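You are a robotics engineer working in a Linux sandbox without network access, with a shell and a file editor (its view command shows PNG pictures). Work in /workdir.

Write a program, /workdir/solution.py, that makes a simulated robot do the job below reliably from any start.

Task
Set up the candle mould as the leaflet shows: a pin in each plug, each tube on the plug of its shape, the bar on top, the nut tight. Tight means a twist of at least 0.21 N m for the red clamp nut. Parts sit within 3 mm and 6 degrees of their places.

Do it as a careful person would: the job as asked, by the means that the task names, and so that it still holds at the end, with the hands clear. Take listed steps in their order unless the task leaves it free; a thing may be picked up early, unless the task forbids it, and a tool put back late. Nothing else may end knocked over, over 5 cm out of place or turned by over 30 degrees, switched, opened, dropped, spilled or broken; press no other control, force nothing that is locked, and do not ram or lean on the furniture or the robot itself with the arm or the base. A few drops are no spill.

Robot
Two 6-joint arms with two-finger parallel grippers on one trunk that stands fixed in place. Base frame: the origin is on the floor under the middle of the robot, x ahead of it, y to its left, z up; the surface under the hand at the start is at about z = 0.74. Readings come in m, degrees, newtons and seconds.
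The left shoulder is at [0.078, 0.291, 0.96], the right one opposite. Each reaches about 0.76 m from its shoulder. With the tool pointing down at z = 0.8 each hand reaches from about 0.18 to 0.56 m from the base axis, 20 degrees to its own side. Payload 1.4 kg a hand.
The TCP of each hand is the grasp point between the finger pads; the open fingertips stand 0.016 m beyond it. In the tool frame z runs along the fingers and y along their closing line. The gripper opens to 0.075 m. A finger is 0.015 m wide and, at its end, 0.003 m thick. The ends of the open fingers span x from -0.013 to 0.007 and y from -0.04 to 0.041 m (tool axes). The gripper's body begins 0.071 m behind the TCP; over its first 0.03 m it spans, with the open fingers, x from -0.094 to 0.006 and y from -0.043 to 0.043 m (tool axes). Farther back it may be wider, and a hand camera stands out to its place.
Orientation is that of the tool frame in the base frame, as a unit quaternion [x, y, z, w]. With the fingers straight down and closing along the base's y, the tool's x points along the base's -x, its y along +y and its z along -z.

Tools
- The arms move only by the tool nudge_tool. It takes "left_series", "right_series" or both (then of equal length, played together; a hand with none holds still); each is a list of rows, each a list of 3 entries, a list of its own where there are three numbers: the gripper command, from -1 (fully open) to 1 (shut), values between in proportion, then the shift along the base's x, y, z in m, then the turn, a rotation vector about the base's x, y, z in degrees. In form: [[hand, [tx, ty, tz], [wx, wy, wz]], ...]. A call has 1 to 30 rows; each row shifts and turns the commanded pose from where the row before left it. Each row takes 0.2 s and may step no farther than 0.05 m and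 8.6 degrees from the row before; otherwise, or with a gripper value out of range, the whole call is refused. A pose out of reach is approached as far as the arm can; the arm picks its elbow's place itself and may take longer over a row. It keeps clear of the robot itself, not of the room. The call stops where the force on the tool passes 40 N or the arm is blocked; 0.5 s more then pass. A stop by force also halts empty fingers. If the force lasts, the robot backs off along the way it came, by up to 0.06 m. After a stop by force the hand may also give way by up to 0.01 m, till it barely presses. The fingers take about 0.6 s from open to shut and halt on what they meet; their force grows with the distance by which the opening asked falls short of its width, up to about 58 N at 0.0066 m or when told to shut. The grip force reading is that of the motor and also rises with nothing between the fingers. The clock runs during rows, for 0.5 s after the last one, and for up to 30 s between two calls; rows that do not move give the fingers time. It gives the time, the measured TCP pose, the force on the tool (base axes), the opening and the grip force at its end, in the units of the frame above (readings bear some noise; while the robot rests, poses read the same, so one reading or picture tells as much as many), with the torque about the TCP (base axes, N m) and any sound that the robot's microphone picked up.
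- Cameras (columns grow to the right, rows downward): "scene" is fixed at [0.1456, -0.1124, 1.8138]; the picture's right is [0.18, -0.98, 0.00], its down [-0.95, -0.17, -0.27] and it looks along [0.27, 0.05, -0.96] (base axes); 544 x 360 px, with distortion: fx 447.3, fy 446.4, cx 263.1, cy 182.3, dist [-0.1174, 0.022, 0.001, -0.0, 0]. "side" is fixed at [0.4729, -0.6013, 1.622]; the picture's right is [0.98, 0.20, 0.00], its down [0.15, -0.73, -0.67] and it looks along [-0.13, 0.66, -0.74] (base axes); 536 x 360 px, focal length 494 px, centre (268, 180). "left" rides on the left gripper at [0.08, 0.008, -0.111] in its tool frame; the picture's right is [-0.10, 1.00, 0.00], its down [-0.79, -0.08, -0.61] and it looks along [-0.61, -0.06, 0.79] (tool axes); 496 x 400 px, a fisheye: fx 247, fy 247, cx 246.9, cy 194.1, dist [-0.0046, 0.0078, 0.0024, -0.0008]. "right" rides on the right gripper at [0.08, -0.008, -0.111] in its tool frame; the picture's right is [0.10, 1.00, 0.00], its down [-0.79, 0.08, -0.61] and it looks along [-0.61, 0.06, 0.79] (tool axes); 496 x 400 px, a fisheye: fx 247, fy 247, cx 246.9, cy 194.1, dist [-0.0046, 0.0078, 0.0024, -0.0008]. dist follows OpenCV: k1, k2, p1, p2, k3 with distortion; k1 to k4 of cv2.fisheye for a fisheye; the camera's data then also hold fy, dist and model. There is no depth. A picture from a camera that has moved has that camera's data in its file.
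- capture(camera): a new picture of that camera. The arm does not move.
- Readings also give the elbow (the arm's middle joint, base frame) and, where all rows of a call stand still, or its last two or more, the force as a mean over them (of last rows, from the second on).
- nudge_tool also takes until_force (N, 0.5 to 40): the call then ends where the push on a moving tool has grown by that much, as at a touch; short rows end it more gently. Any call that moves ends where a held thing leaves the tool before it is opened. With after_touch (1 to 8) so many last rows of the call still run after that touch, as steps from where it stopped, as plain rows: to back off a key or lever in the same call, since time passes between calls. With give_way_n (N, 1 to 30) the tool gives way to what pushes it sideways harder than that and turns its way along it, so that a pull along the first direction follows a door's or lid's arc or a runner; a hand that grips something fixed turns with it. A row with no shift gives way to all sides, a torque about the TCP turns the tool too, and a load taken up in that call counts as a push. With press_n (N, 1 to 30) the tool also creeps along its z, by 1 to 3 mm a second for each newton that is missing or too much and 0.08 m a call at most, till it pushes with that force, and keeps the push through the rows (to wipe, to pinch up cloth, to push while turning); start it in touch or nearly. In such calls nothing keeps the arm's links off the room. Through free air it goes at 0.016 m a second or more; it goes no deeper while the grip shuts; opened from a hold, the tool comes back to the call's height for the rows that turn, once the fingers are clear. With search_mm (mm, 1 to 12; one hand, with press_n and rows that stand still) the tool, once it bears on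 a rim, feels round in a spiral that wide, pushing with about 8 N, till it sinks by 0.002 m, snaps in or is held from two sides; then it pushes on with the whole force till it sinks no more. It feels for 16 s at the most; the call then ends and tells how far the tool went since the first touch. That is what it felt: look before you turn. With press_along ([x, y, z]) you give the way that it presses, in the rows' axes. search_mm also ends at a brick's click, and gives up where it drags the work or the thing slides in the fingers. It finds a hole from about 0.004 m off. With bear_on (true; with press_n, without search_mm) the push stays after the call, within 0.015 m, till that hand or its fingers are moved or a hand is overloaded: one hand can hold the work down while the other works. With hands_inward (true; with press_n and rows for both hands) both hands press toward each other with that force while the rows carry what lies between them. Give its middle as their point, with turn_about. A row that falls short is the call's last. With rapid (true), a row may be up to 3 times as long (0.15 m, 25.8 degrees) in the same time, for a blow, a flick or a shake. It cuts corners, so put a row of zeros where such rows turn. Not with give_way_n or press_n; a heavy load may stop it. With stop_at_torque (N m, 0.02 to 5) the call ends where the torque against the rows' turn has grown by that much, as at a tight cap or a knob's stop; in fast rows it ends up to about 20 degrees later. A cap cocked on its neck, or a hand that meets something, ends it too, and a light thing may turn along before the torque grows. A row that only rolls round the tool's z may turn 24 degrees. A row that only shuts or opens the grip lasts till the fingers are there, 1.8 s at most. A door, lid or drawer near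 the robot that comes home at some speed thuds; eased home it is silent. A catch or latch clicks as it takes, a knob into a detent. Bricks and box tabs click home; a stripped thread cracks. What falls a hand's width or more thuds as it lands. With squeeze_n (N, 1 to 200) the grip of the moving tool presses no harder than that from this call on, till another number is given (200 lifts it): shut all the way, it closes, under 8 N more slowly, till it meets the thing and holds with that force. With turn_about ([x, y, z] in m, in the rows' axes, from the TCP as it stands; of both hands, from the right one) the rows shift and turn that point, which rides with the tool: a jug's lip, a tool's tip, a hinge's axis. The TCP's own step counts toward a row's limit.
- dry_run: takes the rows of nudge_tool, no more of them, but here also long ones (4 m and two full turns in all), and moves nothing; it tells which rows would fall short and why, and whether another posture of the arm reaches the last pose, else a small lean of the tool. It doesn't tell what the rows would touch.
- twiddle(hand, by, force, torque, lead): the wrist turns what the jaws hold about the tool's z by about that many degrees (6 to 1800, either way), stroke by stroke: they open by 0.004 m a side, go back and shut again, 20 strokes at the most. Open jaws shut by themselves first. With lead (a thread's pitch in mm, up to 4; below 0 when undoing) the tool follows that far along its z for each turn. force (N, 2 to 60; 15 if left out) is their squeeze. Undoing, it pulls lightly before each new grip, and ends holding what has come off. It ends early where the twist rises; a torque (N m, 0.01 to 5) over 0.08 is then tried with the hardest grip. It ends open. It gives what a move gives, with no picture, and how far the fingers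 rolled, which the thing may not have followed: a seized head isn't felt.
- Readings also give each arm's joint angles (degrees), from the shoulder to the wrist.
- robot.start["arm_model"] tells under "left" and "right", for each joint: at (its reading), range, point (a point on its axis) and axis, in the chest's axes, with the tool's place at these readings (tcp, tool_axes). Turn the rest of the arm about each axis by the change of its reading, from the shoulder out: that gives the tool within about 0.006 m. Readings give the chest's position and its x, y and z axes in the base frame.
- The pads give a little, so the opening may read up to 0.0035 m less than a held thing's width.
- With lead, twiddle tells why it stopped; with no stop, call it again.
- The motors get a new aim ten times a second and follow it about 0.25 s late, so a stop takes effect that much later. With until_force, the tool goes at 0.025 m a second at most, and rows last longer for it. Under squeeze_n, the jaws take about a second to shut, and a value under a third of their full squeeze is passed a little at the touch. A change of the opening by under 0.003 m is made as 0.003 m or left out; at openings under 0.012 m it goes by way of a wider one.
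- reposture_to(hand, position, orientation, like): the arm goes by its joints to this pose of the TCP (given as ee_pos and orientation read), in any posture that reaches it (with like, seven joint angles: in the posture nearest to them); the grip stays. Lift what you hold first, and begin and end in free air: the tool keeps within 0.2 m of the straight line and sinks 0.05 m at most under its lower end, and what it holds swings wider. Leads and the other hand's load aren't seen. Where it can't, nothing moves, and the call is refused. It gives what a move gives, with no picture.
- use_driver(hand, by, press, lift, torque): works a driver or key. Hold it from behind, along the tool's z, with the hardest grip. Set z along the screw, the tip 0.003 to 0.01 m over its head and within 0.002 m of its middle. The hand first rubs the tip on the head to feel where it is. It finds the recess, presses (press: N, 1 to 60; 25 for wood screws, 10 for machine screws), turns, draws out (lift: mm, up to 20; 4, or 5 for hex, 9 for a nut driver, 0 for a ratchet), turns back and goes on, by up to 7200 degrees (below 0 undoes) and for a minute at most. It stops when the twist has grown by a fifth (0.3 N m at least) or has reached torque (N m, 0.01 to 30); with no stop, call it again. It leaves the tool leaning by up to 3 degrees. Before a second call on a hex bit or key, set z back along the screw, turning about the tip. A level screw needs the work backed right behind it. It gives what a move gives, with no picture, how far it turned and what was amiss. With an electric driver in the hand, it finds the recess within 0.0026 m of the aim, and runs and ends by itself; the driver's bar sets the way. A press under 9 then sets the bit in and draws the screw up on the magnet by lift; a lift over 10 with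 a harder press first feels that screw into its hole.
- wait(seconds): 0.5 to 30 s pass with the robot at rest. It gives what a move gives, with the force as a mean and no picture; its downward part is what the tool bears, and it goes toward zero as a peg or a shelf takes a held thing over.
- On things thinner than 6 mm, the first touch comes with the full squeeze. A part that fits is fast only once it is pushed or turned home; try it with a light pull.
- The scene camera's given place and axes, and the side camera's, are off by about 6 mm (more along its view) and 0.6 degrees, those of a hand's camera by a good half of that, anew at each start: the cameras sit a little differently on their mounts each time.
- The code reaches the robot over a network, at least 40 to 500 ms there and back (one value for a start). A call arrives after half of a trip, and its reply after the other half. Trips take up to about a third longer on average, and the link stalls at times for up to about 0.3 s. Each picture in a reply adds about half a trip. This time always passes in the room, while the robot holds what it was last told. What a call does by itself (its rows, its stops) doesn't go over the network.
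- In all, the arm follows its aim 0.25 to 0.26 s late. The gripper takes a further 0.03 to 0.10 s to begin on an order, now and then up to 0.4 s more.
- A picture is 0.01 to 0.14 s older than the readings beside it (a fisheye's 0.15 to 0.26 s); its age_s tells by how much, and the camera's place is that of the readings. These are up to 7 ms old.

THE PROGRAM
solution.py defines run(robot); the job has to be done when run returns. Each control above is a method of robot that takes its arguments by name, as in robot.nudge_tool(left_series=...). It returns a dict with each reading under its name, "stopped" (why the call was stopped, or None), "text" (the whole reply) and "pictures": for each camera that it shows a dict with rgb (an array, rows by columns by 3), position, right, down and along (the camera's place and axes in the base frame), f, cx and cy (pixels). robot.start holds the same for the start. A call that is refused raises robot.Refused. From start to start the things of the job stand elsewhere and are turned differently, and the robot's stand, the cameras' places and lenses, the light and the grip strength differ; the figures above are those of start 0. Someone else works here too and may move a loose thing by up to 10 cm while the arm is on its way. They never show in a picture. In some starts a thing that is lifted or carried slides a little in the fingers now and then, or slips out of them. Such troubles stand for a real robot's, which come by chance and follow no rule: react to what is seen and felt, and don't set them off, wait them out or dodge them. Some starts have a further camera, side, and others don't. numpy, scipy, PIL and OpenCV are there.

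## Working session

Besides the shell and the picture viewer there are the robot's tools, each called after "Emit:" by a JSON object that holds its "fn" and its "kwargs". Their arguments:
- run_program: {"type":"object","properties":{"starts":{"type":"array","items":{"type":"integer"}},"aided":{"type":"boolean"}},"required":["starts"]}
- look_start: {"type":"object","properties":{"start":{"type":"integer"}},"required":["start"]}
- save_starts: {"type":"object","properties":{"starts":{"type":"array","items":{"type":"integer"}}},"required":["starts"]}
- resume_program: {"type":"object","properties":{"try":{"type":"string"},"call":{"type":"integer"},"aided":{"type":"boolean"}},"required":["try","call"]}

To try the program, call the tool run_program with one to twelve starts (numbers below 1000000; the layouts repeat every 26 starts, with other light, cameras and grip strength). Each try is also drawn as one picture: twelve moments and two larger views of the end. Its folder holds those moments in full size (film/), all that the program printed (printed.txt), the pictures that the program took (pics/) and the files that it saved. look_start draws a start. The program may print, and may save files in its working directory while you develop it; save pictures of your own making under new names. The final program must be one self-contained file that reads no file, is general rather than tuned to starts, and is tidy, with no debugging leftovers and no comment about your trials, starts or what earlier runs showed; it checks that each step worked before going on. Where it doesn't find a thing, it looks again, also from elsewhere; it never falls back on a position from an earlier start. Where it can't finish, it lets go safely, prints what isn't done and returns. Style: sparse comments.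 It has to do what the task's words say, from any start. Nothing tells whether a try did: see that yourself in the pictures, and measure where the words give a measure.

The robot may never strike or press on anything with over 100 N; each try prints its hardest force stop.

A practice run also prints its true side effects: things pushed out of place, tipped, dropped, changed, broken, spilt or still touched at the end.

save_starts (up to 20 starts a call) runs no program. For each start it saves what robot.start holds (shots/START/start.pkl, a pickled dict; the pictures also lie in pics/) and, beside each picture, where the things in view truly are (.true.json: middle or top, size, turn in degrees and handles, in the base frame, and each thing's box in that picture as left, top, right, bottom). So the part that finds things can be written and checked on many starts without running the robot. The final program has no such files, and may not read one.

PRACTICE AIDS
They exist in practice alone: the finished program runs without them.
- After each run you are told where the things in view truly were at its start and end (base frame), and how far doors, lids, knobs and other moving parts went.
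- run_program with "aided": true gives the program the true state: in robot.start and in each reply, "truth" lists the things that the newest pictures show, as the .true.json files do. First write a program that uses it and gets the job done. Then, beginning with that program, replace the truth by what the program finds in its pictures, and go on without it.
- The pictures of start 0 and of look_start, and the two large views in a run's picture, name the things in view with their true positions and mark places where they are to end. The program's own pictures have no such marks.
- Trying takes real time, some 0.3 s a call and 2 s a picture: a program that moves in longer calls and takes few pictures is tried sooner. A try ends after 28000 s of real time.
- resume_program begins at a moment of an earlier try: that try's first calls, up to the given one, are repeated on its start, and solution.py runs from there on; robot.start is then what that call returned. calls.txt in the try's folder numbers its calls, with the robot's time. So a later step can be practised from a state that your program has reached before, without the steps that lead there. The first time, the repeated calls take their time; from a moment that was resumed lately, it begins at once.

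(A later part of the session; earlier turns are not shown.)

```bash
cd /workdir/dev; cat p1.py; cat p2.py
```

```text
"""Sets up the candle mould: pins, tubes, bar, nut.

The scene camera gives a map of the kit. Each hand calibrates its arm and camera on the
mould base, then fits known part outlines in its own pictures to pick and place the parts.
Poses are 4x4 matrices in the base frame; lengths are in metres, angles in radians.
"""
import copy

import cv2
import numpy as np
from scipy.optimize import least_squares
from scipy.spatial.transform import Rotation

TABLE = 0.74
UP = np.array([0.0, 0.0, 1.0])
rad = np.radians
norm = np.linalg.norm


class Trouble(Exception):
    """A step did not work out."""


# ---------------------------------------------------------------- geometry

def rot(axis, angle):
    angle = np.asarray(angle, float)
    R = np.zeros(angle.shape + (3, 3))
    i, j = (axis + 1) % 3, (axis + 2) % 3
    R[..., axis, axis] = 1
    R[..., i, i] = R[..., j, j] = np.cos(angle)
    R[..., j, i] = np.sin(angle)
    R[..., i, j] = -np.sin(angle)
    return R


def expm(w):
    w = np.array(w, float)
    return Rotation.from_rotvec(w.reshape(-1, 3)).as_matrix().reshape(w.shape + (3,))


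def logm(R):
    return Rotation.from_matrix(R.reshape(-1, 3, 3)).as_rotvec().reshape(R.shape[:-1])


def pose(p=(0, 0, 0), R=np.eye(3)):
    p = np.asarray(p, float)
    T = np.zeros(np.broadcast_shapes(p.shape[:-1], R.shape[:-2]) + (4, 4))
    T[..., :3, :3], T[..., :3, 3], T[..., 3, 3] = R, p, 1
    return T


def inv(T):
    R = T[..., :3, :3].swapaxes(-1, -2)
    return pose(-(R @ T[..., :3, 3:])[..., 0], R)


def apply(T, P):
    P = np.asarray(P, float)
    if P.ndim == 1:
        return T[..., :3, :3] @ P + T[..., :3, 3]
    return P @ T[..., :3, :3].swapaxes(-1, -2) + T[..., None, :3, 3]


def shifted(T, d):
    return pose(d) @ T


def nudged(T, d):
    """T shifted by d[:3] and turned about its own origin by d[3:], in world axes."""
    return pose(T[..., :3, 3] + d[..., :3], expm(d[..., 3:]) @ T[..., :3, :3])


def offset(A, B):
    turn = logm(A[..., :3, :3] @ B[..., :3, :3].swapaxes(-1, -2))
    return np.concatenate([A[..., :3, 3] - B[..., :3, 3], turn], -1)


def flat(x, y, yaw=0.0, z=TABLE):
    return pose(np.stack(np.broadcast_arrays(x, y, z), -1), rot(2, yaw))


def yaw_of(T):
    return np.arctan2(T[..., 1, 0], T[..., 0, 0])


def lean_of(T):
    return np.arccos(np.clip(T[..., 2, 2], -1, 1))


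def unit(v):
    return v / (norm(v, axis=-1, keepdims=True) + 1e-12)


def ramp(x, low, high):
    return np.clip((x - low) / (high - low), 0, 1)


def spread(mm, degrees, axes=np.eye(3)):
    """Pose covariance from standard deviations along the given axes."""
    sigma = np.r_[np.ones(3) * mm * 1e-3, rad(np.ones(3) * degrees)]
    A = np.kron(np.eye(2), axes)
    return A @ np.diag(sigma ** 2) @ A.T


def hinged(cov, arm):
    """A covariance about the point at arm from a frame's origin, restated for that origin."""
    lever = np.eye(6)
    lever[:3, 3:] = np.cross(arm, np.eye(3)).T
    return lever @ cov @ lever.T


def levelled(T):
    return flat(T[0, 3], T[1, 3], yaw_of(T))


def turned_about(point, R):
    return pose(point) @ pose(R=R) @ pose(-np.asarray(point))


def tool_axes(azimuth, tilt):
    """Fingers down, leaning by tilt toward azimuth, with the closing line level."""
    return rot(2, azimuth) @ rot(1, np.pi - np.asarray(tilt))


# ---------------------------------------------------------------- cameras

def sample(image, uv):
    uv = np.asarray(uv, np.float32)
    grid = uv.reshape(len(uv), -1, 2)
    values = cv2.remap(image, grid, None, cv2.INTER_LINEAR, borderMode=cv2.BORDER_REPLICATE)
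    return values.reshape(uv.shape[:-1] + image.shape[2:])


class View:
    """One picture with its lens, its pose and a map of what blocks its sight."""

    def __init__(self, picture, gains=1.0):
        self.image = (np.asarray(picture['rgb']) * gains).astype(np.float32)
        axes = np.array([picture['right'], picture['down'], picture['along']], float).T
        self.T = pose(picture['position'], Rotation.from_matrix(axes).as_matrix())
        self.focal = np.array([picture['f'], picture.get('fy', picture['f'])], float)
        self.centre = np.array([picture['cx'], picture['cy']], float)
        self.fisheye = picture.get('model') == 'fisheye'
        self.dist = np.array(picture.get('dist', np.zeros(5)), float)
        self.size = np.array(self.image.shape[1::-1])
        self.blocked = np.zeros(self.image.shape[:2], np.float32)

    @property
    def eye(self):
        return self.T[:3, 3]

    def project(self, P):
        X, k = (P - self.eye) @ self.T[:3, :3], self.dist
        if self.fisheye:
            r = np.hypot(X[..., 0], X[..., 1]) + 1e-12
            t = np.arctan2(r, X[..., 2])
            u = np.minimum(t * t, 2.5)
            xy = X[..., :2] * (t * (1 + u * (k[0] + u * (k[1] + u * (k[2] + u * k[3])))) / r)[..., None]
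        else:
            x, y = np.moveaxis(X[..., :2] / np.maximum(X[..., 2:], 1e-3), -1, 0)
            u = np.minimum(x * x + y * y, 1.5)
            g = 1 + u * (k[0] + u * (k[1] + u * k[4]))
            xy = np.stack([x * g + 2 * k[2] * x * y + k[3] * (u + 2 * x * x),
                           y * g + 2 * k[3] * x * y + k[2] * (u + 2 * y * y)], -1)
        return xy * self.focal + self.centre

    def without(self, shells, margin=2):
        """A copy in which the convex hulls of these point sets block the sight."""
        view = copy.copy(self)
        view.blocked = self.blocked.copy()
        for P in shells:
            if ((P - self.eye) @ self.T[:3, 2]).min() > 0:
                corners = cv2.convexHull(np.clip(self.project(P), -3000, 3000).round().astype(np.int32))
                cv2.fillConvexPoly(view.blocked, corners, 1)
                cv2.polylines(view.blocked, [corners], True, 1, 2 * margin)
        return view

    def shows(self, uv):
        inside = ((uv > 2) & (uv < self.size - 3)).all(-1)
        if self.fisheye:
            inside &= norm(uv - self.centre, axis=-1) < 1.1 * self.focal[0]
        return inside & (sample(self.blocked, uv) < 0.5)

    def plan(self, z, middle, half, step):
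        """The picture laid onto the level plane at z: colours, validity and the grid."""
        ticks = np.arange(-half, half, step)
        grid = np.stack(np.broadcast_arrays(middle[0] + ticks[:, None], middle[1] + ticks, z), -1)
        uv = self.project(grid)
        pixels = step * self.focal[0] / norm(np.r_[middle[:2], z] - self.eye)
        image = cv2.GaussianBlur(self.image, (0, 0), max(0.3, 0.35 * pixels))
        return sample(image, uv), self.shows(uv), grid


# ---------------------------------------------------------------- what the parts look like

RED = np.array([1.0, -0.6, -0.4])
BRIGHT = np.full(3, 1 / 3)
GREY_ON_MAT = np.array([-1.0, 2.0, -1.0])
ANY = np.zeros(3)


def brightness(c):
    return np.log(c.mean(-1) + 8)


def excess(c, more, less):
    return (c[..., more] - c[..., less]) / (c[..., more] + c[..., less] + 12)


def redness(c):
    return ramp(excess(c, 0, 1), 0.12, 0.22) * ramp(np.abs(excess(c, 1, 2) - 0.02), 0.24, 0.15)


def blueness(c):
    return ramp(excess(c, 2, 0), 0.12, 0.28)


def greenness(c):
    return ramp(np.minimum(excess(c, 1, 0), excess(c, 1, 2) + 0.06), 0.03, 0.13)


def amberness(c):
    return ramp(excess(c, 1, 2), 0.08, 0.25) * ramp(excess(c, 0, 1), -0.02, 0.04)


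def greyness(c):
    return ramp(np.ptp(c, axis=-1) / (c.mean(-1) + 20), 0.36, 0.2)


def warmth(c):
    return excess(c, 1, 2)


def brownness(c):
    return ramp(excess(c, 0, 1), 0.02, 0.05) * ramp(np.abs(warmth(c) - 0.075), 0.1, 0.05)


class Outline:
    """A convex outline: its corners, and points on its sides with their outward normals."""

    def __init__(self, corners, spacing=0.004):
        self.corners = np.array(corners, float)
        points, normals = [], []
        for a, b in zip(self.corners, np.roll(self.corners, -1, 0)):
            n = max(1, int(round(norm(b - a) / spacing)) - 1)
            points += [a + (b - a) * (k + 1) / (n + 1) for k in range(n)]
            normals += [unit((b - a)[::-1] * [1, -1])] * n
        self.points, self.normals = np.array(points), np.array(normals)


def ellipse(a, b=None, n=32):
    t = np.arange(n) * 2 * np.pi / n
    return Outline(np.c_[a * np.cos(t), (b or a) * np.sin(t)] / np.cos(np.pi / n), 1)


def polygon(n, apothem):
    t = (np.arange(n) + 0.5) * 2 * np.pi / n
    return Outline(np.c_[np.cos(t), np.sin(t)] * apothem / np.cos(np.pi / n))


def rectangle(a, b, spacing=0.006):
    return Outline([(a, b), (-a, b), (-a, -b), (a, -b)], spacing)


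def edges(points, along, outward, colour, contrast=20.0, weight=1.0):
    """Rows of point, tangent, outward direction, colour step, usual contrast and weight."""
    rows = np.zeros((len(points), 14))
    rows[:, :3], rows[:, 3:6], rows[:, 6:9] = points, along, outward
    rows[:, 9:12], rows[:, 12], rows[:, 13] = colour, contrast, weight
    return rows


def loop(outline, z, colour, at=(0, 0), **kind):
    N = np.c_[outline.normals, np.zeros(len(outline.normals))]
    return edges(np.c_[outline.points + at, np.full(len(N), z)], np.cross(UP, N), N, colour, **kind)


def facing(outline, eye, at=(0, 0)):
    return ((eye[:2] - outline.points - at) * outline.normals).sum(1)


def flanks(outline, low, high, eye, colour, **kind):
    """The silhouette of a prism's walls, without the end that faces the eye."""
    rows = []
    near = facing(outline, eye) > 0.03 * norm(eye)
    for z, sign in ((low, -1), (high, 1)):
        if sign * (eye[2] - z) < 0:
            rows.append(loop(outline, z, colour, **kind)[near])
            rows[-1][:, 6:9] = sign * UP
    if near.any():
        across = unit(np.array([-eye[1], eye[0]]))
        sight = outline.corners - eye[:2]
        bearing = sight @ across / norm(sight, axis=1)
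        z = np.linspace(low, high, int((high - low) / 0.005) + 3)[1:-1]
        for k, sign in ((bearing.argmax(), 1), (bearing.argmin(), -1)):
            points = np.c_[np.tile(outline.corners[k], (len(z), 1)), z]
            rows.append(edges(points, UP, np.r_[sign * across, 0], colour, **kind))
    return rows


def end_toward(eye, height):
    return [z for z, sign in ((0, -1), (height, 1)) if sign * (eye[2] - z) > 0.1 * norm(eye)]


class Part:
    """A rigid thing whose frame lies in the middle of its foot, z up.

    Its solids are rows of middle (3), half size (3) and the radius of the upright edges.
    """
    turns = 1
    sides = np.arange(0, 360, 15)
    best_tilt, sweep, squeeze, slack = 15, 0, 30, 0.008

    def __init__(self, name, half, height, radius=0.0):
        self.name, self.half, self.height, self.level = name, np.array(half), height, height
        self.solids = np.array([[0, 0, height / 2, *half, height / 2, radius]])
        self.T = self.seat = None

    @property
    def middle(self):
        return apply(self.T, UP * self.height / 2)

    def width(self, side):
        return 2 * self.half[0]

    def pinches(self, tilt):
        """Where to grip, as a height on the part, the point of the tool that goes there, and a cost."""
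        return [(0.0015 + 0.006 * np.cos(tilt) + 0.006 * abs(np.sin(tilt)), (-0.001, 0, 0.01), 0)]

    def balls(self):
        r = self.half.min() if self.height > 0.02 else self.height
        x, z = (np.linspace(a, b, int((b - a) / max(r, 0.006)) + 2) for a, b in (
            (r - self.half[0], self.half[0] - r), (r / 2, max(r / 2, self.height - r / 2))))
        return np.array([(a, 0, b, r) for a in np.unique(x) for b in np.unique(z)])

    def distance(self, P):
        """How far points lie outside the part."""
        P, nearest = apply(inv(self.T), P), np.inf
        for s in self.solids:
            d = np.abs(P - s[:3]) - s[3:6] + (s[6], s[6], 0)
            side = np.hypot(np.maximum(d[..., 0], 0), np.maximum(d[..., 1], 0)) - s[6]
            nearest = np.minimum(nearest, np.hypot(np.maximum(side, 0), np.maximum(d[..., 2], 0))
                                 + np.minimum(np.maximum(side, d[..., 2]), 0))
        return nearest

    def shell(self):
        """Points round each solid, for its shadow in a picture."""
        t = np.arange(16) * np.pi / 8 + 0.01
        ring = np.c_[np.cos(t), np.sin(t)]
        for s in self.solids:
            xy = s[:2] + np.sign(ring) * (s[3:5] - s[6]) + ring * s[6]
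            yield apply(self.T, np.vstack([np.c_[xy, np.full(16, s[2] + k * s[5])] for k in (-1, 1)]))


class Base(Part):
    sure = 0.6
    PLATE, PLUG_TOP, POST_TOP = 0.0198, 0.0358, 0.112
    SEATS = (0.1, 0.044, -0.044, -0.1)
    PLUGS = (ellipse(0.019), polygon(4, 0.0171), ellipse(0.0142, 0.0225), polygon(6, 0.0175))
    RIM, HOLE, POST = rectangle(0.1343, 0.0398, 0.008), ellipse(0.0035, n=10), ellipse(0.0035, n=16)

    def __init__(self):
        super().__init__('base', (0.135, 0.04), self.PLATE)
        plugs = [[x, 0, 0.028, 0.02, 0.021, 0.008, 0.012] for x in self.SEATS]
        self.solids = np.vstack([self.solids, plugs, [0, 0, 0.056, 0.004, 0.004, 0.056, 0.004]])
        self.covered, self.post_foot = [False] * 4, self.PLATE
        self.level = self.PLUG_TOP

    def edges(self, eye):
        near = facing(self.RIM, eye)
        rows = [loop(self.RIM, self.PLATE, GREY_ON_MAT, contrast=14, weight=0.4)[near < 0],
                loop(self.RIM, self.PLATE, BRIGHT, contrast=14, weight=0.4)[near > 0.02],
                loop(self.RIM, 0.0038, -BRIGHT, contrast=14, weight=0.3)[near > 0.06]]
        for x, plug, covered in zip(self.SEATS, self.PLUGS, self.covered):
            if not covered:
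                slope = facing(plug, eye, (x, 0)) / (eye[2] - self.PLUG_TOP)
                side = loop(plug, np.nan, RED, (x, 0), contrast=25)
                side[:, 2] = np.where(slope > 0, self.PLATE, self.PLUG_TOP + np.where(slope > -0.85, -0.0017, 0.0003))
                side[:, :3] -= 0.00165 * side[:, 6:9] * (slope <= -0.85)[:, None]
                rows += [side, loop(self.HOLE, self.PLUG_TOP, (-0.7, -0.2, -0.1), (x, 0), weight=0.6)]
        return np.vstack(rows + flanks(self.POST, self.post_foot, self.POST_TOP - 0.005, eye, ANY, weight=0.5)[-2:])

    def gains(self, view):
        """The colour gains that make the grey plate look grey."""
        spots = [(x, y, self.PLATE) for x in (-0.125, -0.072, -0.015, 0.015, 0.072, 0.125) for y in (-0.033, 0.033)]
        uv = view.project(apply(self.T, spots))
        colours = sample(view.image, uv[view.shows(uv)] if view.shows(uv).any() else uv) + 1
        return np.clip(np.median(colours.mean(1, keepdims=True) / colours, 0), 0.85, 1.18)

    def likeness(self, plan):
        inner = np.vstack([plug.points[::3] - 0.005 * plug.normals[::3] + (x, 0)
                           for x, plug in zip(self.SEATS, self.PLUGS)])
        between = [(x, y) for x in (-0.072, 0, 0.072) for y in (-0.03, 0.03)]
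        return plan.mean(redness, inner) * (1 - plan.mean(redness, between))


class Pin(Part):
    turns, best_tilt, squeeze, sure = 0, 25, 200, 0.3
    SIDE = ellipse(0.002, n=12)

    def __init__(self):
        super().__init__('pin', (0.002, 0.002), 0.09, 0.002)
        self.sunk, self.in_block = 0.0, True

    def pinches(self, tilt):
        return [(0.055, (-0.002, 0, 0.005), 0), (0.07, (-0.002, 0, 0.005), 0.5)]

    def edges(self, eye):
        rows = flanks(self.SIDE, self.sunk + 0.002, self.height - 0.002, eye, ANY, contrast=16)[-2:]
        across = unit(np.cross(UP, eye))
        for z, out in ((0.0006, -UP), (self.height - 0.0006, UP))[self.sunk > 0:]:
            rows.append(edges([z * UP], across, out, ANY, contrast=12, weight=2))
            rows += [edges([z * UP - 0.0015 * out + 0.0013 * k * across], 0.4 * k * across - out, k * across + out, ANY, 14)
                     for k in (-1, 1)]
        return np.vstack(rows)


class Tube(Part):
    WALL = 0.0032

    def __init__(self, name, shape, half, radius, turns, sides, tint, sure):
        super().__init__(name + ' tube', half, 0.07, radius)
        self.outer, self.inner, self.turns, self.tint = shape(0), shape(self.WALL), turns, tint
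        self.sides, self.sure = np.arange(90, 450, sides), sure

    def width(self, side):
        return np.ptp(self.outer.corners @ (-np.sin(side), np.cos(side)))

    def pinches(self, tilt):
        return [(0.06, (-0.002, 0, 0.005), 0), (0.05, (-0.002, 0, 0.005), 0.1)]

    def edges(self, eye):
        rows = flanks(self.outer, 0, self.height, eye, ANY, contrast=16, weight=0.7)
        for z in end_toward(eye, self.height):
            near = facing(self.outer, eye) > 0
            rows += [loop(self.inner, z, -BRIGHT), loop(self.outer, z, BRIGHT)[near],
                     loop(self.outer, z, ANY, weight=0.7)[~near]]
        return np.vstack(rows)

    def likeness(self, plan):
        P, N = self.outer.points[::2], self.outer.normals[::2]
        rim = P - N * self.WALL / 2
        ridge = (0.75 * plan.step(brightness, rim, P - 0.007 * N, 0.3)
                 + 0.25 * plan.step(brightness, rim, P + 0.004 * N, 0.15))
        return ridge * (0.2 + 0.8 * plan.mean(self.tint, np.vstack([rim, rim, P - 0.005 * N])))


class Bar(Part):
    turns, sides, best_tilt, squeeze, sure = 2, np.array([0, 180]), 10, 200, 0.66
    FACE = rectangle(0.128, 0.009)
    HOLES = [(x, ellipse(0.0031 if x else 0.0043, n=10)) for x in Base.SEATS + (0,)]

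    def __init__(self):
        super().__init__('bar', (0.128, 0.009), 0.01)

    def width(self, side):
        return 2 * self.half[1]

    def edges(self, eye):
        z = self.height if eye[2] > 0 else 0
        return np.vstack([loop(self.FACE, z, BRIGHT, weight=0.7)]
                         + [loop(hole, z, -BRIGHT, (x, 0)) for x, hole in self.HOLES])

    def likeness(self, plan):
        xs = np.array([-0.12, -0.085, -0.06, -0.022, 0.022, 0.06, 0.085, 0.12])
        face = np.array([(x, y) for x in xs for y in (-0.005, 0.005)])
        holes = np.array([(x, 0) for x, _ in self.HOLES])
        return (plan.step(brightness, face, face * (1, 2.8), 0.25) * plan.mean(greyness, face[::2])
                * (0.4 + 0.6 * plan.step(brightness, holes + (0.009, 0), holes, 0.2)))


class Nut(Part):
    turns, best_tilt, sweep, sure = 0, 5, 5, 0.66
    SIDE, BORE, BOSS = ellipse(0.0155, n=28), ellipse(0.004, n=10), 0.004

    def __init__(self):
        super().__init__('nut', (0.016, 0.016), 0.015, 0.016)

    def pinches(self, tilt):
        return [(0.0025 + 0.006 * np.cos(tilt) + 0.006 * abs(np.sin(tilt)), (-0.001, 0, 0.01), 0)]

    def edges(self, eye):
        rows = flanks(self.SIDE, self.BOSS, self.height, eye, RED, contrast=25)
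        for z in end_toward(eye, self.height):
            near = facing(self.SIDE, eye) > 0
            rows += [loop(self.SIDE, z, RED, contrast=25)[~near],
                     loop(self.SIDE, z, (0.8, 0.1, 0.1), weight=0.5)[near], loop(self.BORE, z, (-1, 0, 0))]
        return np.vstack(rows)

    def likeness(self, plan):
        N = self.SIDE.normals[::2]
        return (plan.mean(redness, 0.011 * N) * ramp(plan.mean(redness, 0.022 * N), 0.95, 0.45)
                * (0.2 + 0.8 * plan.step(brightness, 0.009 * N[::2], 0 * N[::2], 0.3)))


class Crown:
    """What shows of the mould from close above: the rims of its tubes, the post and the bar."""
    name = 'crown'

    def __init__(self, parts):
        self.tubes = [part for part in parts if isinstance(part, Tube) and part.seat is not None]
        self.bar = next((part for part in parts if isinstance(part, Bar) and part.seat is not None), None)

    def edges(self, eye):
        foot = Base.PLATE + (0.08 if self.bar else 0.07)
        rows = flanks(Base.POST, foot, Base.POST_TOP - 0.001, eye, ANY, weight=2)[-2:]
        for part in self.tubes + [self.bar] * bool(self.bar):
            own = part.edges(apply(inv(part.seat), eye))
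            own = own[own[:, 2] > part.height - 1e-4]
            own[:, :3], own[:, 13] = apply(part.seat, own[:, :3]), 0.3 * own[:, 13]
            own[:, 3:9] = (own[:, 3:9].reshape(-1, 3) @ part.seat[:3, :3].T).reshape(-1, 6)
            rows.append(own)
        return np.vstack(rows)


class Block(Part):
    turns, sure = 2, 0.62
    FACE = rectangle(0.075, 0.025)
    HOLES, HOLE_FLOOR = (-0.054, -0.018, 0.018, 0.054), 0.008

    def __init__(self):
        super().__init__('pin block', (0.075, 0.025), 0.026)

    def edges(self, eye):
        near = facing(self.FACE, eye) > 0
        return np.vstack(flanks(self.FACE, 0, self.height, eye, -BRIGHT, weight=0.6)
                         + [loop(self.FACE, self.height, BRIGHT)[near],
                            loop(self.FACE, self.height, ANY, contrast=14)[~near]])

    def likeness(self, plan):
        P, N = self.FACE.points[::2], self.FACE.normals[::2]
        inner, outer, ends = P - 0.004 * N, P + 0.005 * N, np.abs(N[:, 0]) > 0.5
        return (np.minimum(*(plan.differ(warmth, inner[k], outer[k], 0.07) for k in (ends, ~ends)))
                * plan.mean(brownness, inner))


class Leaflet(Part):
    """A sheet that leans back; its frame lies in the middle of its lower edge, y to the front."""
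    LEAN, LENGTH = rad(29), 0.297

    def __init__(self):
        super().__init__('leaflet', (0.21, 0.003), self.LENGTH)
        self.solids[0, [1, 4]] = -0.04, 0.043

    def edges(self, eye):
        x, z = np.linspace(-0.2, 0.2, 30), np.linspace(0.01, 0.29, 15)
        rows = [edges(np.c_[x, 0 * x, 0 * x + h], (1, 0, 0), k * UP, BRIGHT, weight=w)
                for h, k, w in ((0, -1, 1), (self.LENGTH, 1, 0.5))]
        return np.vstack(rows + [edges(np.c_[0 * z + 0.21 * k, 0 * z, z], UP, (k, 0, 0), (0, 0.3, 0.7))
                                 for k in (-1, 1)])


def make_tubes():
    return [Tube('round', lambda d: ellipse(0.0231 - d), (0.023, 0.023), 0.023, 0, 15, greyness, 0.62),
            Tube('square', lambda d: polygon(4, 0.021 - d), (0.021, 0.021), 0, 4, 90, blueness, 0.47),
            Tube('oval', lambda d: ellipse(0.0182 - d, 0.0265 - d), (0.018, 0.0265), 0.018, 2, 90, amberness, 0.45),
            Tube('hexagonal', lambda d: polygon(6, 0.0214 - d), (0.0215, 0.0245), 0.019, 6, 60, greenness, 0.47)]


# ---------------------------------------------------------------- finding parts in pictures

class Plan:
    """Scores a pattern of points at every place of a plan view, for one yaw at a time."""

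    def __init__(self, view, z, middle, half, size):
        self.cell, self.pad = 0.0016, int(size / 0.0016) + 2
        self.colours, valid, grid = view.plan(z, middle, half + self.pad * self.cell, self.cell)
        self.valid, self.layers, self.turn = valid.astype(np.float32), {}, np.eye(2)
        self.grid = self.at(grid, (0, 0))

    def at(self, layer, point):
        i, j = self.pad + np.round(self.turn @ point / self.cell).astype(int)
        n = len(layer) - 2 * self.pad
        return layer[i:i + n, j:j + n]

    def layer(self, feature):
        if feature not in self.layers:
            self.layers[feature] = feature(self.colours).astype(np.float32)
        return self.layers[feature]

    def average(self, value, *points):
        total = count = 0
        for group in zip(*points):
            seen = self.at(self.valid, group[0]) * self.at(self.valid, group[-1])
            total, count = total + seen * value(*group), count + seen
        return total / np.maximum(count, 0.7 * len(points[0]))

    def mean(self, feature, points):
        return self.average(lambda p: self.at(self.layer(feature), p), points)

    def step(self, feature, high, low, full):
        F = self.layer(feature)
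        return self.average(lambda a, b: np.clip((self.at(F, a) - self.at(F, b)) / full, 0, 1), high, low)

    def differ(self, feature, first, second, full):
        F = self.layer(feature)
        return self.average(lambda a, b: np.minimum(np.abs(self.at(F, a) - self.at(F, b)) / full, 1), first, second)


def detect(view, part, middle, half, allowed=None, count=4):
    """The likeliest upright poses of a part on the table, as (score, pose), best first."""
    size = norm(part.half)
    plan = Plan(view, TABLE + part.level, middle, half, size + 0.012)
    span = 2 * np.pi / part.turns if part.turns else 1e-3
    best = np.zeros(plan.grid.shape[:2], np.float32)
    yaws = best.copy()
    for yaw in np.arange(0, span, 0.005 / size):
        plan.turn = rot(2, yaw)[:2, :2]
        score = part.likeness(plan)
        yaws[score > best], best = yaw, np.maximum(best, score)
    if allowed is not None:
        best *= allowed(plan.grid)
    best = cv2.GaussianBlur(best, (0, 0), 0.6) * 0.3 + best * 0.7
    found = []
    for _ in range(count):
        k = np.unravel_index(best.argmax(), best.shape)
        found.append((float(best[k]), flat(*plan.grid[k][:2], yaws[k])))
        best[norm(plan.grid - plan.grid[k], axis=-1) < 0.025] = 0
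    return found


def edge_geometry(view, rows, T):
    P = apply(T, rows[:, :3])
    uv = view.project(P)
    along, outward = (view.project(P + 1e-4 * rows[:, k:k + 3] @ T[:3, :3].T) - uv for k in (3, 6))
    normal = unit(along[:, ::-1] * (1, -1))
    return P, uv, normal * np.sign((outward * normal).sum(1))[:, None]


def edge_strength(step, colour):
    """How strongly colour steps (..., rows, 3) agree with what each row expects."""
    return np.where(colour.any(-1), (step * colour).sum(-1), norm(step, axis=-1) / 1.7)


def match_edges(view, rows, uv, normal, reach):
    """The nearest strong edge along each normal: its distance in pixels and a weight."""
    s = np.arange(-reach - 1.5, reach + 1.51, 0.5)
    tangent = normal[:, ::-1] * (1, -1)
    line = uv + s[:, None, None] * normal
    colours = sum(sample(view.image, line + k * tangent) for k in (-1, 0, 1)) / 3
    e, s = edge_strength(colours[:-2] - colours[2:], rows[:, 9:12]), s[1:-1]
    peaks = np.where((e[1:-1] >= e[:-2]) & (e[1:-1] >= e[2:]), e[1:-1], 0)
    peaks = np.sqrt(np.maximum(peaks, 0)) * np.exp(-0.5 * (s[1:-1, None] / reach) ** 2)
    k, i = peaks.argmax(0) + 1, np.arange(len(uv))
    a, b, c = e[k - 1, i], e[k, i], e[k + 1, i]
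    distance = s[k] + 0.5 * np.clip(0.5 * (a - c) / np.minimum(a - 2 * b + c, -1e-6), -1, 1)
    return distance, ramp(b / rows[:, 12], 0.2, 1) * (peaks.max(0) > 0)


def visible_edges(view, part, T):
    rows = part.edges(apply(inv(T), view.eye))
    return rows[view.shows(view.project(apply(T, rows[:, :3])))]


class Fit:
    """A pose refined on a part's edges under a Gaussian prior, and how well it agrees."""

    def __init__(self, view, part, prior, cov, start=None, reaches=(4, 3, 2, 1.5, 1.5)):
        T, firmness = prior if start is None else start, np.linalg.inv(cov)
        self.T, self.cov, self.info, self.quality, self.support = T, cov, 0 * cov, 0.0, 0.0
        for reach in reaches:
            rows = visible_edges(view, part, T)
            if len(rows) < 8:
                return
            P, uv, normal = edge_geometry(view, rows, T)
            distance, strength = getattr(part, 'match', match_edges)(view, rows, uv, normal, reach)
            moved = view.project(apply(nudged(T, 1e-6 * np.eye(6)), rows[:, :3]))
            J = ((moved - uv) * normal).sum(-1).T / 1e-6
            d, drift = np.zeros(6), offset(T, prior)
            for _ in range(4):
                agree = strength / (1 + ((distance - J @ d) / max(0.9, reach / 1.6)) ** 2) ** 2
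                w = agree * rows[:, 13] / 0.6 ** 2
                info = J.T @ (J * w[:, None])
                d = np.linalg.solve(info + firmness, J.T @ (w * distance) - firmness @ drift)
            T = nudged(T, d)
        self.T, self.info, self.cov = T, info, np.linalg.inv(info + firmness)
        self.support = agree @ rows[:, 13]
        self.quality = self.support / rows[:, 13].sum()
        self.surprise = (drift + d) @ firmness @ (drift + d)


def search(view, part, prior, cov, tries=3000, keep=4):
    """Like Fit, but first scans the prior's whole spread for the part's outline."""
    rows = part.edges(apply(inv(prior), view.eye))
    rows = rows[::len(rows) // 120 + 1]
    _, uv, normal = edge_geometry(view, rows, prior)
    random, root = np.random.default_rng(0), np.linalg.cholesky(cov)
    sweep = view.project(apply(nudged(prior, root.T), rows[:, :3])) - uv
    blur = np.clip(norm(sweep, axis=(0, 2)).mean() / 5, 1, 5)
    z, jitter = 1.3 * random.standard_normal((tries, 6)), 0.4
    z[0] = 0
    for width in np.geomspace(blur, 1, 4):
        image = cv2.GaussianBlur(view.image, (0, 0), 0.7 * width)
        uv = view.project(apply(nudged(prior, z @ root.T), rows[:, :3]))
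        step = sample(image, uv - width * normal) - sample(image, uv + width * normal)
        agree = np.clip(edge_strength(step, rows[:, 9:12]) / (2.5 * rows[:, 12]), 0, 1)
        score = np.where(view.shows(uv), agree, 0.2) @ rows[:, 13] / rows[:, 13].sum()
        elite = z[np.argsort(0.002 * (z * z).sum(1) - score)[:tries // 40]]
        z = np.vstack([elite, np.repeat(elite, 15, 0) + jitter * random.standard_normal((15 * len(elite), 6))])
        jitter *= 0.5
    starts = [prior] + list(nudged(prior, elite[:3 * keep:3] @ root.T))
    return max((Fit(view, part, prior, cov, T) for T in starts), key=lambda fit: fit.support)
```

```bash
cd /workdir/dev; cat p3.py; cat p4.py
```

```text
# ---------------------------------------------------------------- arms

class Chain:
    """Closed-form kinematics of one arm, in joint angles that are alike for both arms."""
    JOINTS = [0, 1, 3, 4, 5, 6]

    def __init__(self, start, side):
        model, chest = start['arm_model'][side], np.array(start['chest position'])
        mirror = np.sign(model['axis'][0][2])
        self.side = side
        self.sign, self.zero = np.array([mirror, 1, 1, 1, mirror, mirror]), rad([0, 0, 0, 0, 90, 0])
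        self.limits = np.sort((rad(model['range'])[self.JOINTS].T - self.zero).T * self.sign[:, None])
        q, P = self.canonical(model['at']), np.array(model['point'])[self.JOINTS] + chest
        self.root = np.r_[P[0, :2], P[1, 2]]
        forearm, wrist = rot(2, -q[0]) @ (P[3] - P[2]), rot(2, q[0]) @ rot(1, q[1:4].sum())
        self.bend = q[1] + q[2] - np.arctan2(forearm[0], forearm[2])
        self.links = norm(P[1] - self.root), norm(P[2] - P[1]), norm(forearm), (P[4] - P[3]) @ wrist[:, 2]
        self.tip = ((model['tcp'] + chest - P[3] - self.links[3] * wrist[:, 2])
                    @ wrist @ rot(0, q[4]) @ rot(2, q[5]))

    def canonical(self, degrees):
        return (rad(degrees)[self.JOINTS] - self.zero) * self.sign

    def frames(self, q):
        """The places of shoulder, elbow and the two wrist joints, and the tool's pose."""
        yaw, pitch = rot(2, q[..., 0]), np.cumsum(q[..., 1:4], -1) - (0, self.bend, 0)
        points = [self.root + self.links[0] * yaw[..., 0]]
        for k in range(3):
            R = yaw @ rot(1, pitch[..., k])
            points.append(points[-1] + self.links[k + 1] * R[..., 2])
        R = R @ rot(0, q[..., 4]) @ rot(2, q[..., 5])
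        return points, pose(points[-1] + R @ self.tip, R)

    def fk(self, q):
        return self.frames(q)[1]

    def jacobian(self, q):
        return offset(self.fk(q + 1e-6 * np.eye(6)), self.fk(q)).T / 1e-6

    def ik(self, T):
        offset_, upper, fore, wrist = self.links
        w = apply(T, -self.tip) - self.root
        yaw = np.arctan2(w[..., 1], w[..., 0])
        L = rot(2, -yaw) @ T[..., :3, :3]
        pitch = np.arctan2(L[..., 0, 2], L[..., 2, 2]) % (2 * np.pi)
        r = np.hypot(w[..., 0], w[..., 1]) - offset_ - wrist * np.sin(pitch)
        z = w[..., 2] - wrist * np.cos(pitch)
        fold = np.arccos(np.clip((r * r + z * z - upper ** 2 - fore ** 2) / (2 * upper * fore), -1, 1))
        lift = np.arctan2(r, z) - np.arctan2(fore * np.sin(fold), upper + fore * np.cos(fold))
        return np.stack([yaw, lift, fold + self.bend, pitch - lift - fold - self.bend,
                         -np.arcsin(np.clip(L[..., 1, 2], -1, 1)), np.arctan2(L[..., 1, 0], L[..., 1, 1])], -1)

    def margin(self, q):
        """Degrees to the nearest joint limit or to a stretched elbow."""
        limits = np.minimum(q - self.limits[:, 0], self.limits[:, 1] - q).min(-1)
        return np.degrees(np.minimum(limits, (q[..., 2] - self.bend - rad(8)) / 3))

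    def weight(self, q):
        """The rough torque of the arm's own weight on each joint."""
        P, T = self.frames(q)
        centres = [(a + b) / 2 for a, b in zip(P, P[1:])] + [P[3] + T[..., :3, :3] @ (0.005, 0, 0.07)]
        yaw = rot(2, q[..., 0])
        axes = [yaw[..., 1]] * 3 + [(yaw @ rot(1, q[..., 1:4].sum(-1)))[..., 0]]
        torque = np.zeros(q.shape)
        for j, axis in enumerate(axes):
            lever = sum(force * (c - P[j]) for force, c in zip((11.8, 9.8, 5.9, 9.8)[j:], centres[j:]))
            torque[..., j + 1] = lever[..., 0] * axis[..., 1] - lever[..., 1] * axis[..., 0]
        return torque

    def read(self, reply):
        """Joint angles from a reply, sharpened by its finer tool pose."""
        q = self.canonical(reply[self.side + '_joint angles'])
        T = pose(reply[self.side + '_ee_pos'], Rotation.from_quat(reply[self.side + '_orientation']).as_matrix())
        weights = np.repeat([4.0, 0.75], 3)
        J = self.jacobian(q) * weights[:, None]
        return q + np.linalg.solve(J.T @ J + np.eye(6), J.T @ (weights * offset(T, self.fk(q))))


class Fingers:
    """The gripper's shape in the tool frame."""
    OPEN, FACE, TIP = 0.075, 0.0057, 0.016
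    DEPTHS = np.array([-0.071, -0.052, -0.042, -0.03, -0.015, -0.005, 0.005, 0.015])
    THICKNESS = np.array([0.0221, 0.0221, 0.0187, 0.0134, 0.0072, 0.0057, 0.0037, 0.0016])
    BACK = np.array([-0.075, -0.065, -0.056, -0.0448, -0.031, -0.022, -0.0138, -0.0036])

    def __init__(self, gap):
        self.gap = gap

    def edges(self, eye):
        rows, z = [], np.linspace(-0.05, 0.013, 24)
        for k in (-1, 1):
            outer = np.c_[0 * z + self.FACE, k * (self.gap / 2 + np.interp(z, self.DEPTHS, self.THICKNESS)), z]
            inner = np.c_[np.interp(z, self.DEPTHS, self.BACK),
                          k * (self.gap / 2 + np.interp(z, (-0.03, -0.01, 0.005), (0.002, 0.0005, 0.0001))), z][8:]
            rows += [edges(P, unit(np.gradient(P, axis=0)), (0, side, 0), -BRIGHT, contrast=14)
                     for P, side in ((outer, k), (inner, -k))]
            rows.append(edges([(0.0034, k * (self.gap / 2 + 0.001), 0.0159)], (0, 1, 0), UP, -BRIGHT, 14, 3))
        return np.vstack(rows)

    def shell(self):
        for k in (-1, 1):
            rings = [[(self.FACE, k * (self.gap / 2 + t), z), (self.FACE, k * self.gap / 2, z), (x, k * self.gap / 2, z)]
                     for z, t, x in zip(self.DEPTHS, self.THICKNESS, self.BACK)]
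            yield from (np.array(a + b) for a, b in zip(rings, rings[1:]))
        yield np.array([(x, y, z) for x in (0.006, -0.094) for y in (-0.062, 0, 0.062) for z in (-0.067, -0.13)])

    def balls(self):
        """Spheres that cover fingers, body and camera, as rows of middle and radius."""
        rows = []
        for z in (0.0142, 0.01, 0.005, -0.001, -0.008, -0.016, -0.026, -0.038, -0.052):
            r, back = max(np.interp(z, self.DEPTHS, self.THICKNESS) / 2, 0.0015), np.interp(z, self.DEPTHS, self.BACK)
            count = int((self.FACE - back) / (r + 0.003)) + 1
            rows += [(x, k * (self.gap / 2 + r), z, r) for k in (-1, 1)
                     for x in np.linspace(back + r / 2, self.FACE + 0.001 - r, max(count, 2))]
        rows += [(x, y, -0.085, 0.02) for x in (-0.01, -0.044, -0.078) for y in (-0.045, -0.015, 0.015, 0.045)]
        rows += [(-0.044, 0, -0.12, 0.042), (0.015, 0, -0.115, 0.015), (0.045, 0, -0.12, 0.015), (0.085, 0, -0.118, 0.027)]
        return np.array(rows)


class Lead:
    """How far a command has to lead the joints, for their friction and for the weight in the hand.

    A Kalman filter learns a scale for each joint's friction, and that weight.
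    """
    STIFFNESS = np.array([80, 80, 80, 10, 10, 10])
    IDLE, PER_TORQUE = rad([0.25, 0.34, 0.05, 0.18, 0.36, 0.34]), rad([0, 0.042, 0.08, 0.46, 0.45, 0])

    def __init__(self, chain):
        self.chain, self.state, self.cov = chain, np.r_[np.ones(6), 0.0], np.diag([0.12 ** 2] * 6 + [0])

    def carry(self, weight):
        self.cov[6], self.cov[:, 6] = 0, 0
        self.state[6], self.cov[6, 6] = weight, 0.25 ** 2 * (weight > 0)

    def terms(self, q, heading):
        band = self.IDLE + self.PER_TORQUE * np.abs(self.chain.weight(q))
        return np.c_[np.diag(heading * band), self.chain.jacobian(q)[2] / self.STIFFNESS]

    def at(self, q, heading):
        return self.terms(q, heading) @ self.state

    def learn(self, q, heading, seen):
        H, back = self.terms(q, heading), np.linalg.inv(self.chain.jacobian(q))
        self.cov += np.diag([0.015 ** 2] * 6 + [0])
        S = H @ self.cov @ H.T + back @ spread(0.7, 0.13) @ back.T + rad(0.06) ** 2 * np.eye(6)
        miss = seen - H @ self.state
        gain = self.cov @ H.T @ np.linalg.inv(S) / max(1, miss @ np.linalg.solve(S, miss) / 10)
        self.state, self.cov = self.state + gain @ miss, self.cov - gain @ H @ self.cov


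class Hand:
    """One arm with its camera. It corrects for joint friction and for errors in the joint readings."""
    PLAY = rad([0.17, 0.05, 0.04, 0.03, 0.05, 0.04])
    # Error terms: joint offsets, sag under load, the tool's seat and the shoulder's seat.
    USUAL = np.r_[np.zeros(6), rad([0, 0.02, 0.05, 0.25, 0.8, 0]), 0.0015, 0, 0.0015, np.zeros(9)]
    DOUBT = np.r_[rad([0.5, 1.2, 1.8, 2, 1.5, 2.8, 0, 0.05, 0.1, 0.25, 0.3, 0]), [0.0015] * 3, rad([0.3] * 3),
                  0.007, 0.007, 0.001, rad([0, 0, 0.6])]

    def __init__(self, robot, side):
        self.robot, self.side, self.chain = robot, side, Chain(robot.start, side)
        self.reply, self.q = robot.start, self.chain.read(robot.start)
        self.aim, self.grip = self.chain.fk(self.q), -1.0
        self.lead, self.slack = Lead(self.chain), np.zeros(6)
        self.mount = inv(self.aim) @ View(robot.start['pictures'][side]).T
        self.errors, self.gains = self.USUAL, 1.0
        self.calibrated, self.load, self.hold = False, None, None

    @property
    def gap(self):
        return self.reply[self.side + '_finger_gap']

    @property
    def links(self):
        return self.q - self.PLAY * self.slack

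    @property
    def T(self):
        return self.tool(self.links)

    def tool(self, q, errors=None):
        e = self.errors if errors is None else errors
        T = self.chain.fk(q + e[:6] + e[6:12] * self.chain.weight(q))
        return nudged(np.eye(4), e[18:]) @ T @ nudged(np.eye(4), e[12:18])

    def joints(self, T):
        e = self.errors
        q = self.chain.ik(inv(nudged(np.eye(4), e[18:])) @ T @ inv(nudged(np.eye(4), e[12:18]))) - e[:6]
        return q - e[6:12] * self.chain.weight(q - e[6:12] * self.chain.weight(q))

    def balls(self, q, gap):
        """The middles and radii of spheres round gripper, forearm and load, at joint positions q."""
        rows, P = Fingers(gap).balls(), self.chain.frames(q)[0]
        if self.load is not None:
            cover = self.load.balls()
            rows = np.vstack([rows, np.c_[apply(self.hold, cover[:, :3]), cover[:, 3]]])
        arm = np.stack([P[1] + t * (P[2] - P[1]) for t in (0, 0.25, 0.5, 0.75, 1)] + [P[3]], -2)
        return np.concatenate([arm, apply(self.tool(q), rows[:, :3])], -2), np.r_[[0.045] * 6, rows[:, 3]]

    def shell(self):
        P, T = self.chain.frames(self.q)
        star = 0.06 * np.vstack([np.eye(3), -np.eye(3)])
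        return ([np.vstack([a + star, b + star]) for a, b in zip(P, P[1:])]
                + [apply(T, points) for points in Fingers(self.gap).shell()]
                + [np.vstack([P[3], apply(T, self.mount[:3, 3]) + star / 2])])

    def row_to(self, aim):
        step = offset(aim, self.aim)
        shift, turn = step[:3].round(4), np.degrees(step[3:]).round(2)
        self.aim = nudged(self.aim, np.r_[shift, rad(turn)])
        return [self.grip, shift.tolist(), turn.tolist()]

    def send(self, aims, **options):
        """Plays commanded poses, split into rows that the robot accepts."""
        poses, last = [], self.aim
        for aim in aims:
            step = offset(aim, last)
            n = int(max(norm(step[:3]) / 0.045, norm(step[3:]) / rad(8))) + 1
            poses += [nudged(last, step * (k + 1) / n) for k in range(n)]
            last = aim
        for k in range(0, len(poses), 30):
            rows = [self.row_to(T) for T in poses[k:k + 30]]
            self.take(self.robot.nudge_tool(**{self.side + '_series': rows}, **options))
            if self.reply['stopped'] or 'out of reach' in self.reply['text']:
                self.aim = self.chain.fk(self.q)
                return False
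        return True

    def take(self, reply):
        q = self.chain.read(reply)
        self.slack = np.clip(self.slack + (q - self.q) / (2 * self.PLAY), -1, 1)
        self.reply, self.q = reply, q

    def follow(self, path, free=True, **options):
        """Runs through joint positions, each led by as much as friction will hold the joints back."""
        last, slack, still = self.links, self.slack, rad(0.05)
        travel = np.array(path) - last
        first = travel[(np.abs(travel) > still).argmax(0), range(6)]
        heading = np.where(np.where(np.abs(first) > still, first, slack) < 0, -1, 1)
        aims = list(np.linspace(self.chain.ik(self.aim), self.q + self.lead.at(last, heading), 4)[1:3])
        for q in path:
            heading = np.where((last - q) * heading > still, -heading, heading)
            ahead = np.maximum((q - last) * heading, 0) * heading
            last, slack = last + ahead, np.clip(slack + ahead / self.PLAY, -1, 1)
            aims.append(q + self.PLAY * slack + self.lead.at(q, heading))
        aims = np.clip(aims, self.chain.limits[:, 0] + rad(0.3), self.chain.limits[:, 1] - rad(0.3))
        done = self.send(self.chain.fk(np.vstack([aims, aims[-1:]])), **options)
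        if done and free and np.abs(travel).max() > rad(2):
            self.lead.learn(self.q, heading, self.chain.ik(self.aim) - self.q)
        return done

    def pushing(self, T, point, force, torque=(0, 0, 0)):
        """The joint aims with which a point of the tool, held at T, exerts this force and torque."""
        q = self.joints(T)
        wrench = np.r_[force, torque + np.cross(T[:3, :3] @ point, force)]
        return q + wrench @ self.chain.jacobian(q) / Lead.STIFFNESS

    def line(self, T, step=0.012, **options):
        """A straight move that slows down at its end."""
        d = offset(T, self.T)
        n = int(max(norm(d[:3]), 0.2 * norm(d[3:])) / step) + 1
        t = np.r_[np.arange(1, n) / n, 1 - 0.4 / n, 1 - 0.12 / n, 1][:, None]
        return self.follow(self.joints(nudged(self.T, d * t)), **options)

    def settle(self, T, tolerance, point=np.zeros(3), step=0.012):
        """Moves straight to T, and corrects till a point of the tool is near its place there."""
        for _ in range(4):
            if norm((apply(self.T, point) - apply(T, point)) * (1, 1, 0.6)) < tolerance:
                break
            self.line(T, step)

    def set_gap(self, gap, **options):
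        self.grip = float(np.clip(1 - 2 * gap / Fingers.OPEN, -1, 1))
        self.send([self.aim] * 2, **options)

    def look(self):
        view = View(self.robot.capture(camera=self.side)['pictures'][self.side], self.gains)
        view.T = self.T @ self.mount
        return view.without(apply(self.T, P) for P in Fingers(self.gap).shell())

    def find_fingers(self, views):
        """Corrects the camera's seat on the gripper by where it sees the open fingers."""
        view = copy.copy(views[0])
        view.T, view.blocked = self.mount, 0 * view.blocked
        view.image = np.mean([np.sqrt(64 * v.image) for v in views], 0)
        fit = Fit(view, Fingers(Fingers.OPEN), np.eye(4), hinged(spread(2.7, 0.25), view.eye),
                  reaches=(12, 10, 8, 6, 4, 3, 2, 2))
        if fit.quality > 0.4:
            self.mount = inv(fit.T) @ self.mount

    def calibrate(self, sightings, base):
        """Fits the error terms to sightings of the base: joints, the camera pose assumed, the fit."""
        Q, cameras, fits = zip(*sightings)
        Q, cameras, seen = np.array(Q), np.array(cameras), np.array([fit.T for fit in fits])
        sharpness = np.linalg.inv(np.linalg.cholesky([2 * fit.cov + spread(0.4, 0.08) for fit in fits]))

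        def residuals(x):
            expected = cameras @ inv(self.tool(Q, self.USUAL + x * self.DOUBT) @ self.mount) @ base
            r = (sharpness @ offset(expected, seen)[..., None]).ravel()
            return np.r_[r / (1 + r * r / 9) ** 0.25, x]

        result = least_squares(residuals, np.zeros(len(self.USUAL)))
        self.errors = self.USUAL + result.x * self.DOUBT
        return norm(result.fun[:6 * len(Q)].reshape(-1, 6), axis=1)


# ---------------------------------------------------------------- planning

TILTS = rad(np.arange(-20, 66, 5))


def clearance(hand, q, gap, obstacles, floor=True):
    """The least distance between the arm at joint positions q and the things round it."""
    P, radii = hand.balls(q, gap)
    # Only the fingers and their load may come down among low things that are not in the map.
    headroom = P[..., 2] - TABLE - np.where(radii < 0.0125, -0.012, 0.022)
    trunk = np.maximum(np.maximum(P[..., 0] - 0.12, P[..., 2] - 0.98), np.abs(P[..., 1]) - 0.38)
    free = np.minimum(headroom, trunk) - radii if floor else np.ones(P.shape[:-1])
    for thing in obstacles:
        near = norm(P - thing.middle, axis=-1) - radii < norm(thing.half) + thing.height / 2 + 0.12
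        near &= P[..., 2] - radii < thing.middle[2] + max(thing.height, 0.11) + 0.04
        free[near] = np.minimum(free[near], thing.distance(P[near]) - np.broadcast_to(radii, near.shape)[near])
    return free.min(-1)


def pose_costs(hand, poses, lifts, gap, obstacles):
    """How awkward tool poses are, together with the way up from them; infinite where impossible."""
    q = hand.joints(np.stack([shifted(poses, UP * lift) for lift in lifts], 1))
    margin, cost = hand.chain.margin(q).min(1), np.full(len(poses), np.inf)
    for k in np.array_split(np.flatnonzero(margin > 2.5), 4):
        if len(k):
            room = clearance(hand, q[k], gap, obstacles).min(1)
            cost[k] = np.where(room > 0.001, 0.008 / np.maximum(room, 0.001), np.inf)
    return cost + 5 / np.maximum(margin, 1) + 0.25 * (q[:, 0, 4:] ** 2).sum(1)


class Grasp:
    """A hand, its pose on a part, and the part's pose at the goal; the cost covers both ends."""

    def __init__(self, cost=np.inf, hand=None, G=None, width=None, pinch=None, goal=None):
        self.cost, self.hand, self.G, self.width, self.pinch, self.goal = cost, hand, G, width, pinch, goal


def best_grasp(hand, part, goal, rise, obstacles):
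    """The best way for one hand to bring a part to its goal, coming down to it from rise above."""
    sides = rad(part.sides)
    options = [(tilt, *pinch) for tilt in TILTS for pinch in part.pinches(tilt)]
    tilts, heights, points, extras = map(np.array, zip(*options))
    G = pose(heights[:, None] * UP, tool_axes(sides[:, None], tilts)) @ pose(-points)
    widths = np.array([part.width(side) for side in sides]).round(3)
    take, put = np.zeros((2,) + G.shape[:2])
    for width in np.unique(widths):
        k, shape = widths == width, (-1, len(options))
        poses = G[k].reshape(-1, 4, 4)
        take[k] = pose_costs(hand, part.T @ poses, (0, 0.025, 0.05), width + 2 * part.slack, obstacles).reshape(shape)
        put[k] = pose_costs(hand, goal @ poses, (0, 0.025, rise), max(width + 0.007, 0.014), obstacles).reshape(shape)
    put = np.mean([np.roll(put, k, 0) for k in range(part.sweep + 1)], 0)
    alike = np.cos((sides[:, None] - sides) * part.turns) > 0.999
    cost = (take[:, None] + put + np.where(alike, 0, np.inf)[..., None]
            + extras + ((tilts - rad(part.best_tilt)) / rad(25)) ** 2)
    a, b, m = np.unravel_index(cost.argmin(), cost.shape)
    return Grasp(cost[a, b, m], hand, G[a, m], widths[a], points[m], goal @ flat(0, 0, sides[b] - sides[a], 0))


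def joint_path(hand, corners):
    """Steps of one row each along straight lines in joint space, slower at both ends."""
    fine = np.vstack([np.linspace(a, b, 20) for a, b in zip(corners, corners[1:])])
    T = hand.chain.fk(fine)
    d = offset(T[1:], T[:-1])
    rows = np.r_[0, np.cumsum(np.max([norm(d[:, :3], axis=1) / 0.03, norm(d[:, 3:], axis=1) / rad(6.5),
                                      np.abs(np.diff(fine, axis=0)).max(1) / rad(7)], 0) + 1e-9)]
    t = np.linspace(0, 1, int(1.25 * rows[-1]) + 3)[1:]
    t = t - 0.75 * np.sin(2 * np.pi * t) / (2 * np.pi) * np.where(t < 0.5, 0.5, 1)
    return np.stack([np.interp(t * rows[-1], rows, column) for column in fine.T], 1), fine


def route(hand, goal, obstacles, room=0.025):
    """A path to the goal joints that keeps its distance, by way of higher and nearer poses if need be."""
    def via(q, up, back):
        T = hand.tool(q)
        inward = unit((hand.chain.root - T[:3, 3]) * (1, 1, 0))
        q = hand.joints(shifted(T, UP * up + back * inward))
        return np.clip(q, hand.chain.limits[:, 0] + rad(3), hand.chain.limits[:, 1] - rad(3))

    ends = np.array([hand.links, goal])
    allowed = np.minimum(clearance(hand, ends, hand.gap, obstacles) - 0.002, room)
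    detours, best = [(0, 0), (0.04, 0), (0.08, 0), (0.06, 0.06), (0.13, 0.03), (0.12, 0.12)], (-np.inf, None)
    for first, second in sorted(((a, b) for a in detours for b in detours), key=np.sum):
        path, fine = joint_path(hand, [ends[0], via(ends[0], *first), via(goal, *second), goal])
        P = hand.chain.fk(fine)[:, :3, 3]
        wanted = np.minimum(room, (allowed + 0.15 * norm(P[:, None] - P[[0, -1]], axis=-1)).min(1))
        spare = (clearance(hand, fine, hand.gap, obstacles) - wanted).min()
        if spare >= 0:
            return path
        best = max(best, (spare, path), key=lambda option: option[0])
    if best[0] < -0.6 * room:
        raise Trouble('no free way for the %s arm' % hand.side)
    return best[1]


def viewpoints(hand, base, obstacles, count=6):
    """Joint positions, as unlike each other as can be, from which the hand sees the whole base."""
    random, n = np.random.default_rng(0), 2500
    P = base.T[:3, 3] + random.uniform((-0.16, -0.14, 0.16), (0.0, 0.14, 0.22), (n, 3))
    azimuth = np.arctan2(*(P - hand.chain.root).T[1::-1]) + random.uniform(-0.7, 0.7, n)
    T = pose(P, tool_axes(azimuth, random.uniform(0, 0.8, n)) @ rot(2, random.uniform(-0.8, 0.8, n)))
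    q = hand.joints(T)
    sight = unit(apply(inv(T @ hand.mount), apply(base.T, [(x, 0, base.PLATE) for x in (-0.135, 0, 0.135)])))
    q = q[(hand.chain.margin(q) > 5) & (sight[..., 2].min(1) > 0.7) & (sight[:, 1, 1] < -0.08)
          & (sight[..., 1].min(1) > -0.6)]
    q = q[clearance(hand, q, Fingers.OPEN, obstacles) > 0.04] if len(q) else q
    if len(q) < count:
        raise Trouble('the %s hand cannot look at the base' % hand.side)
    chosen = [q[norm(q - q.mean(0), axis=1).argmin()]]
    while len(chosen) < count:
        chosen.append(q[norm(q[:, None] - np.array(chosen), axis=-1).min(1).argmax()])
    tour = [chosen.pop(0)]
    while chosen:
        tour.append(chosen.pop(norm(chosen - tour[-1], axis=1).argmin()))
    return tour
```

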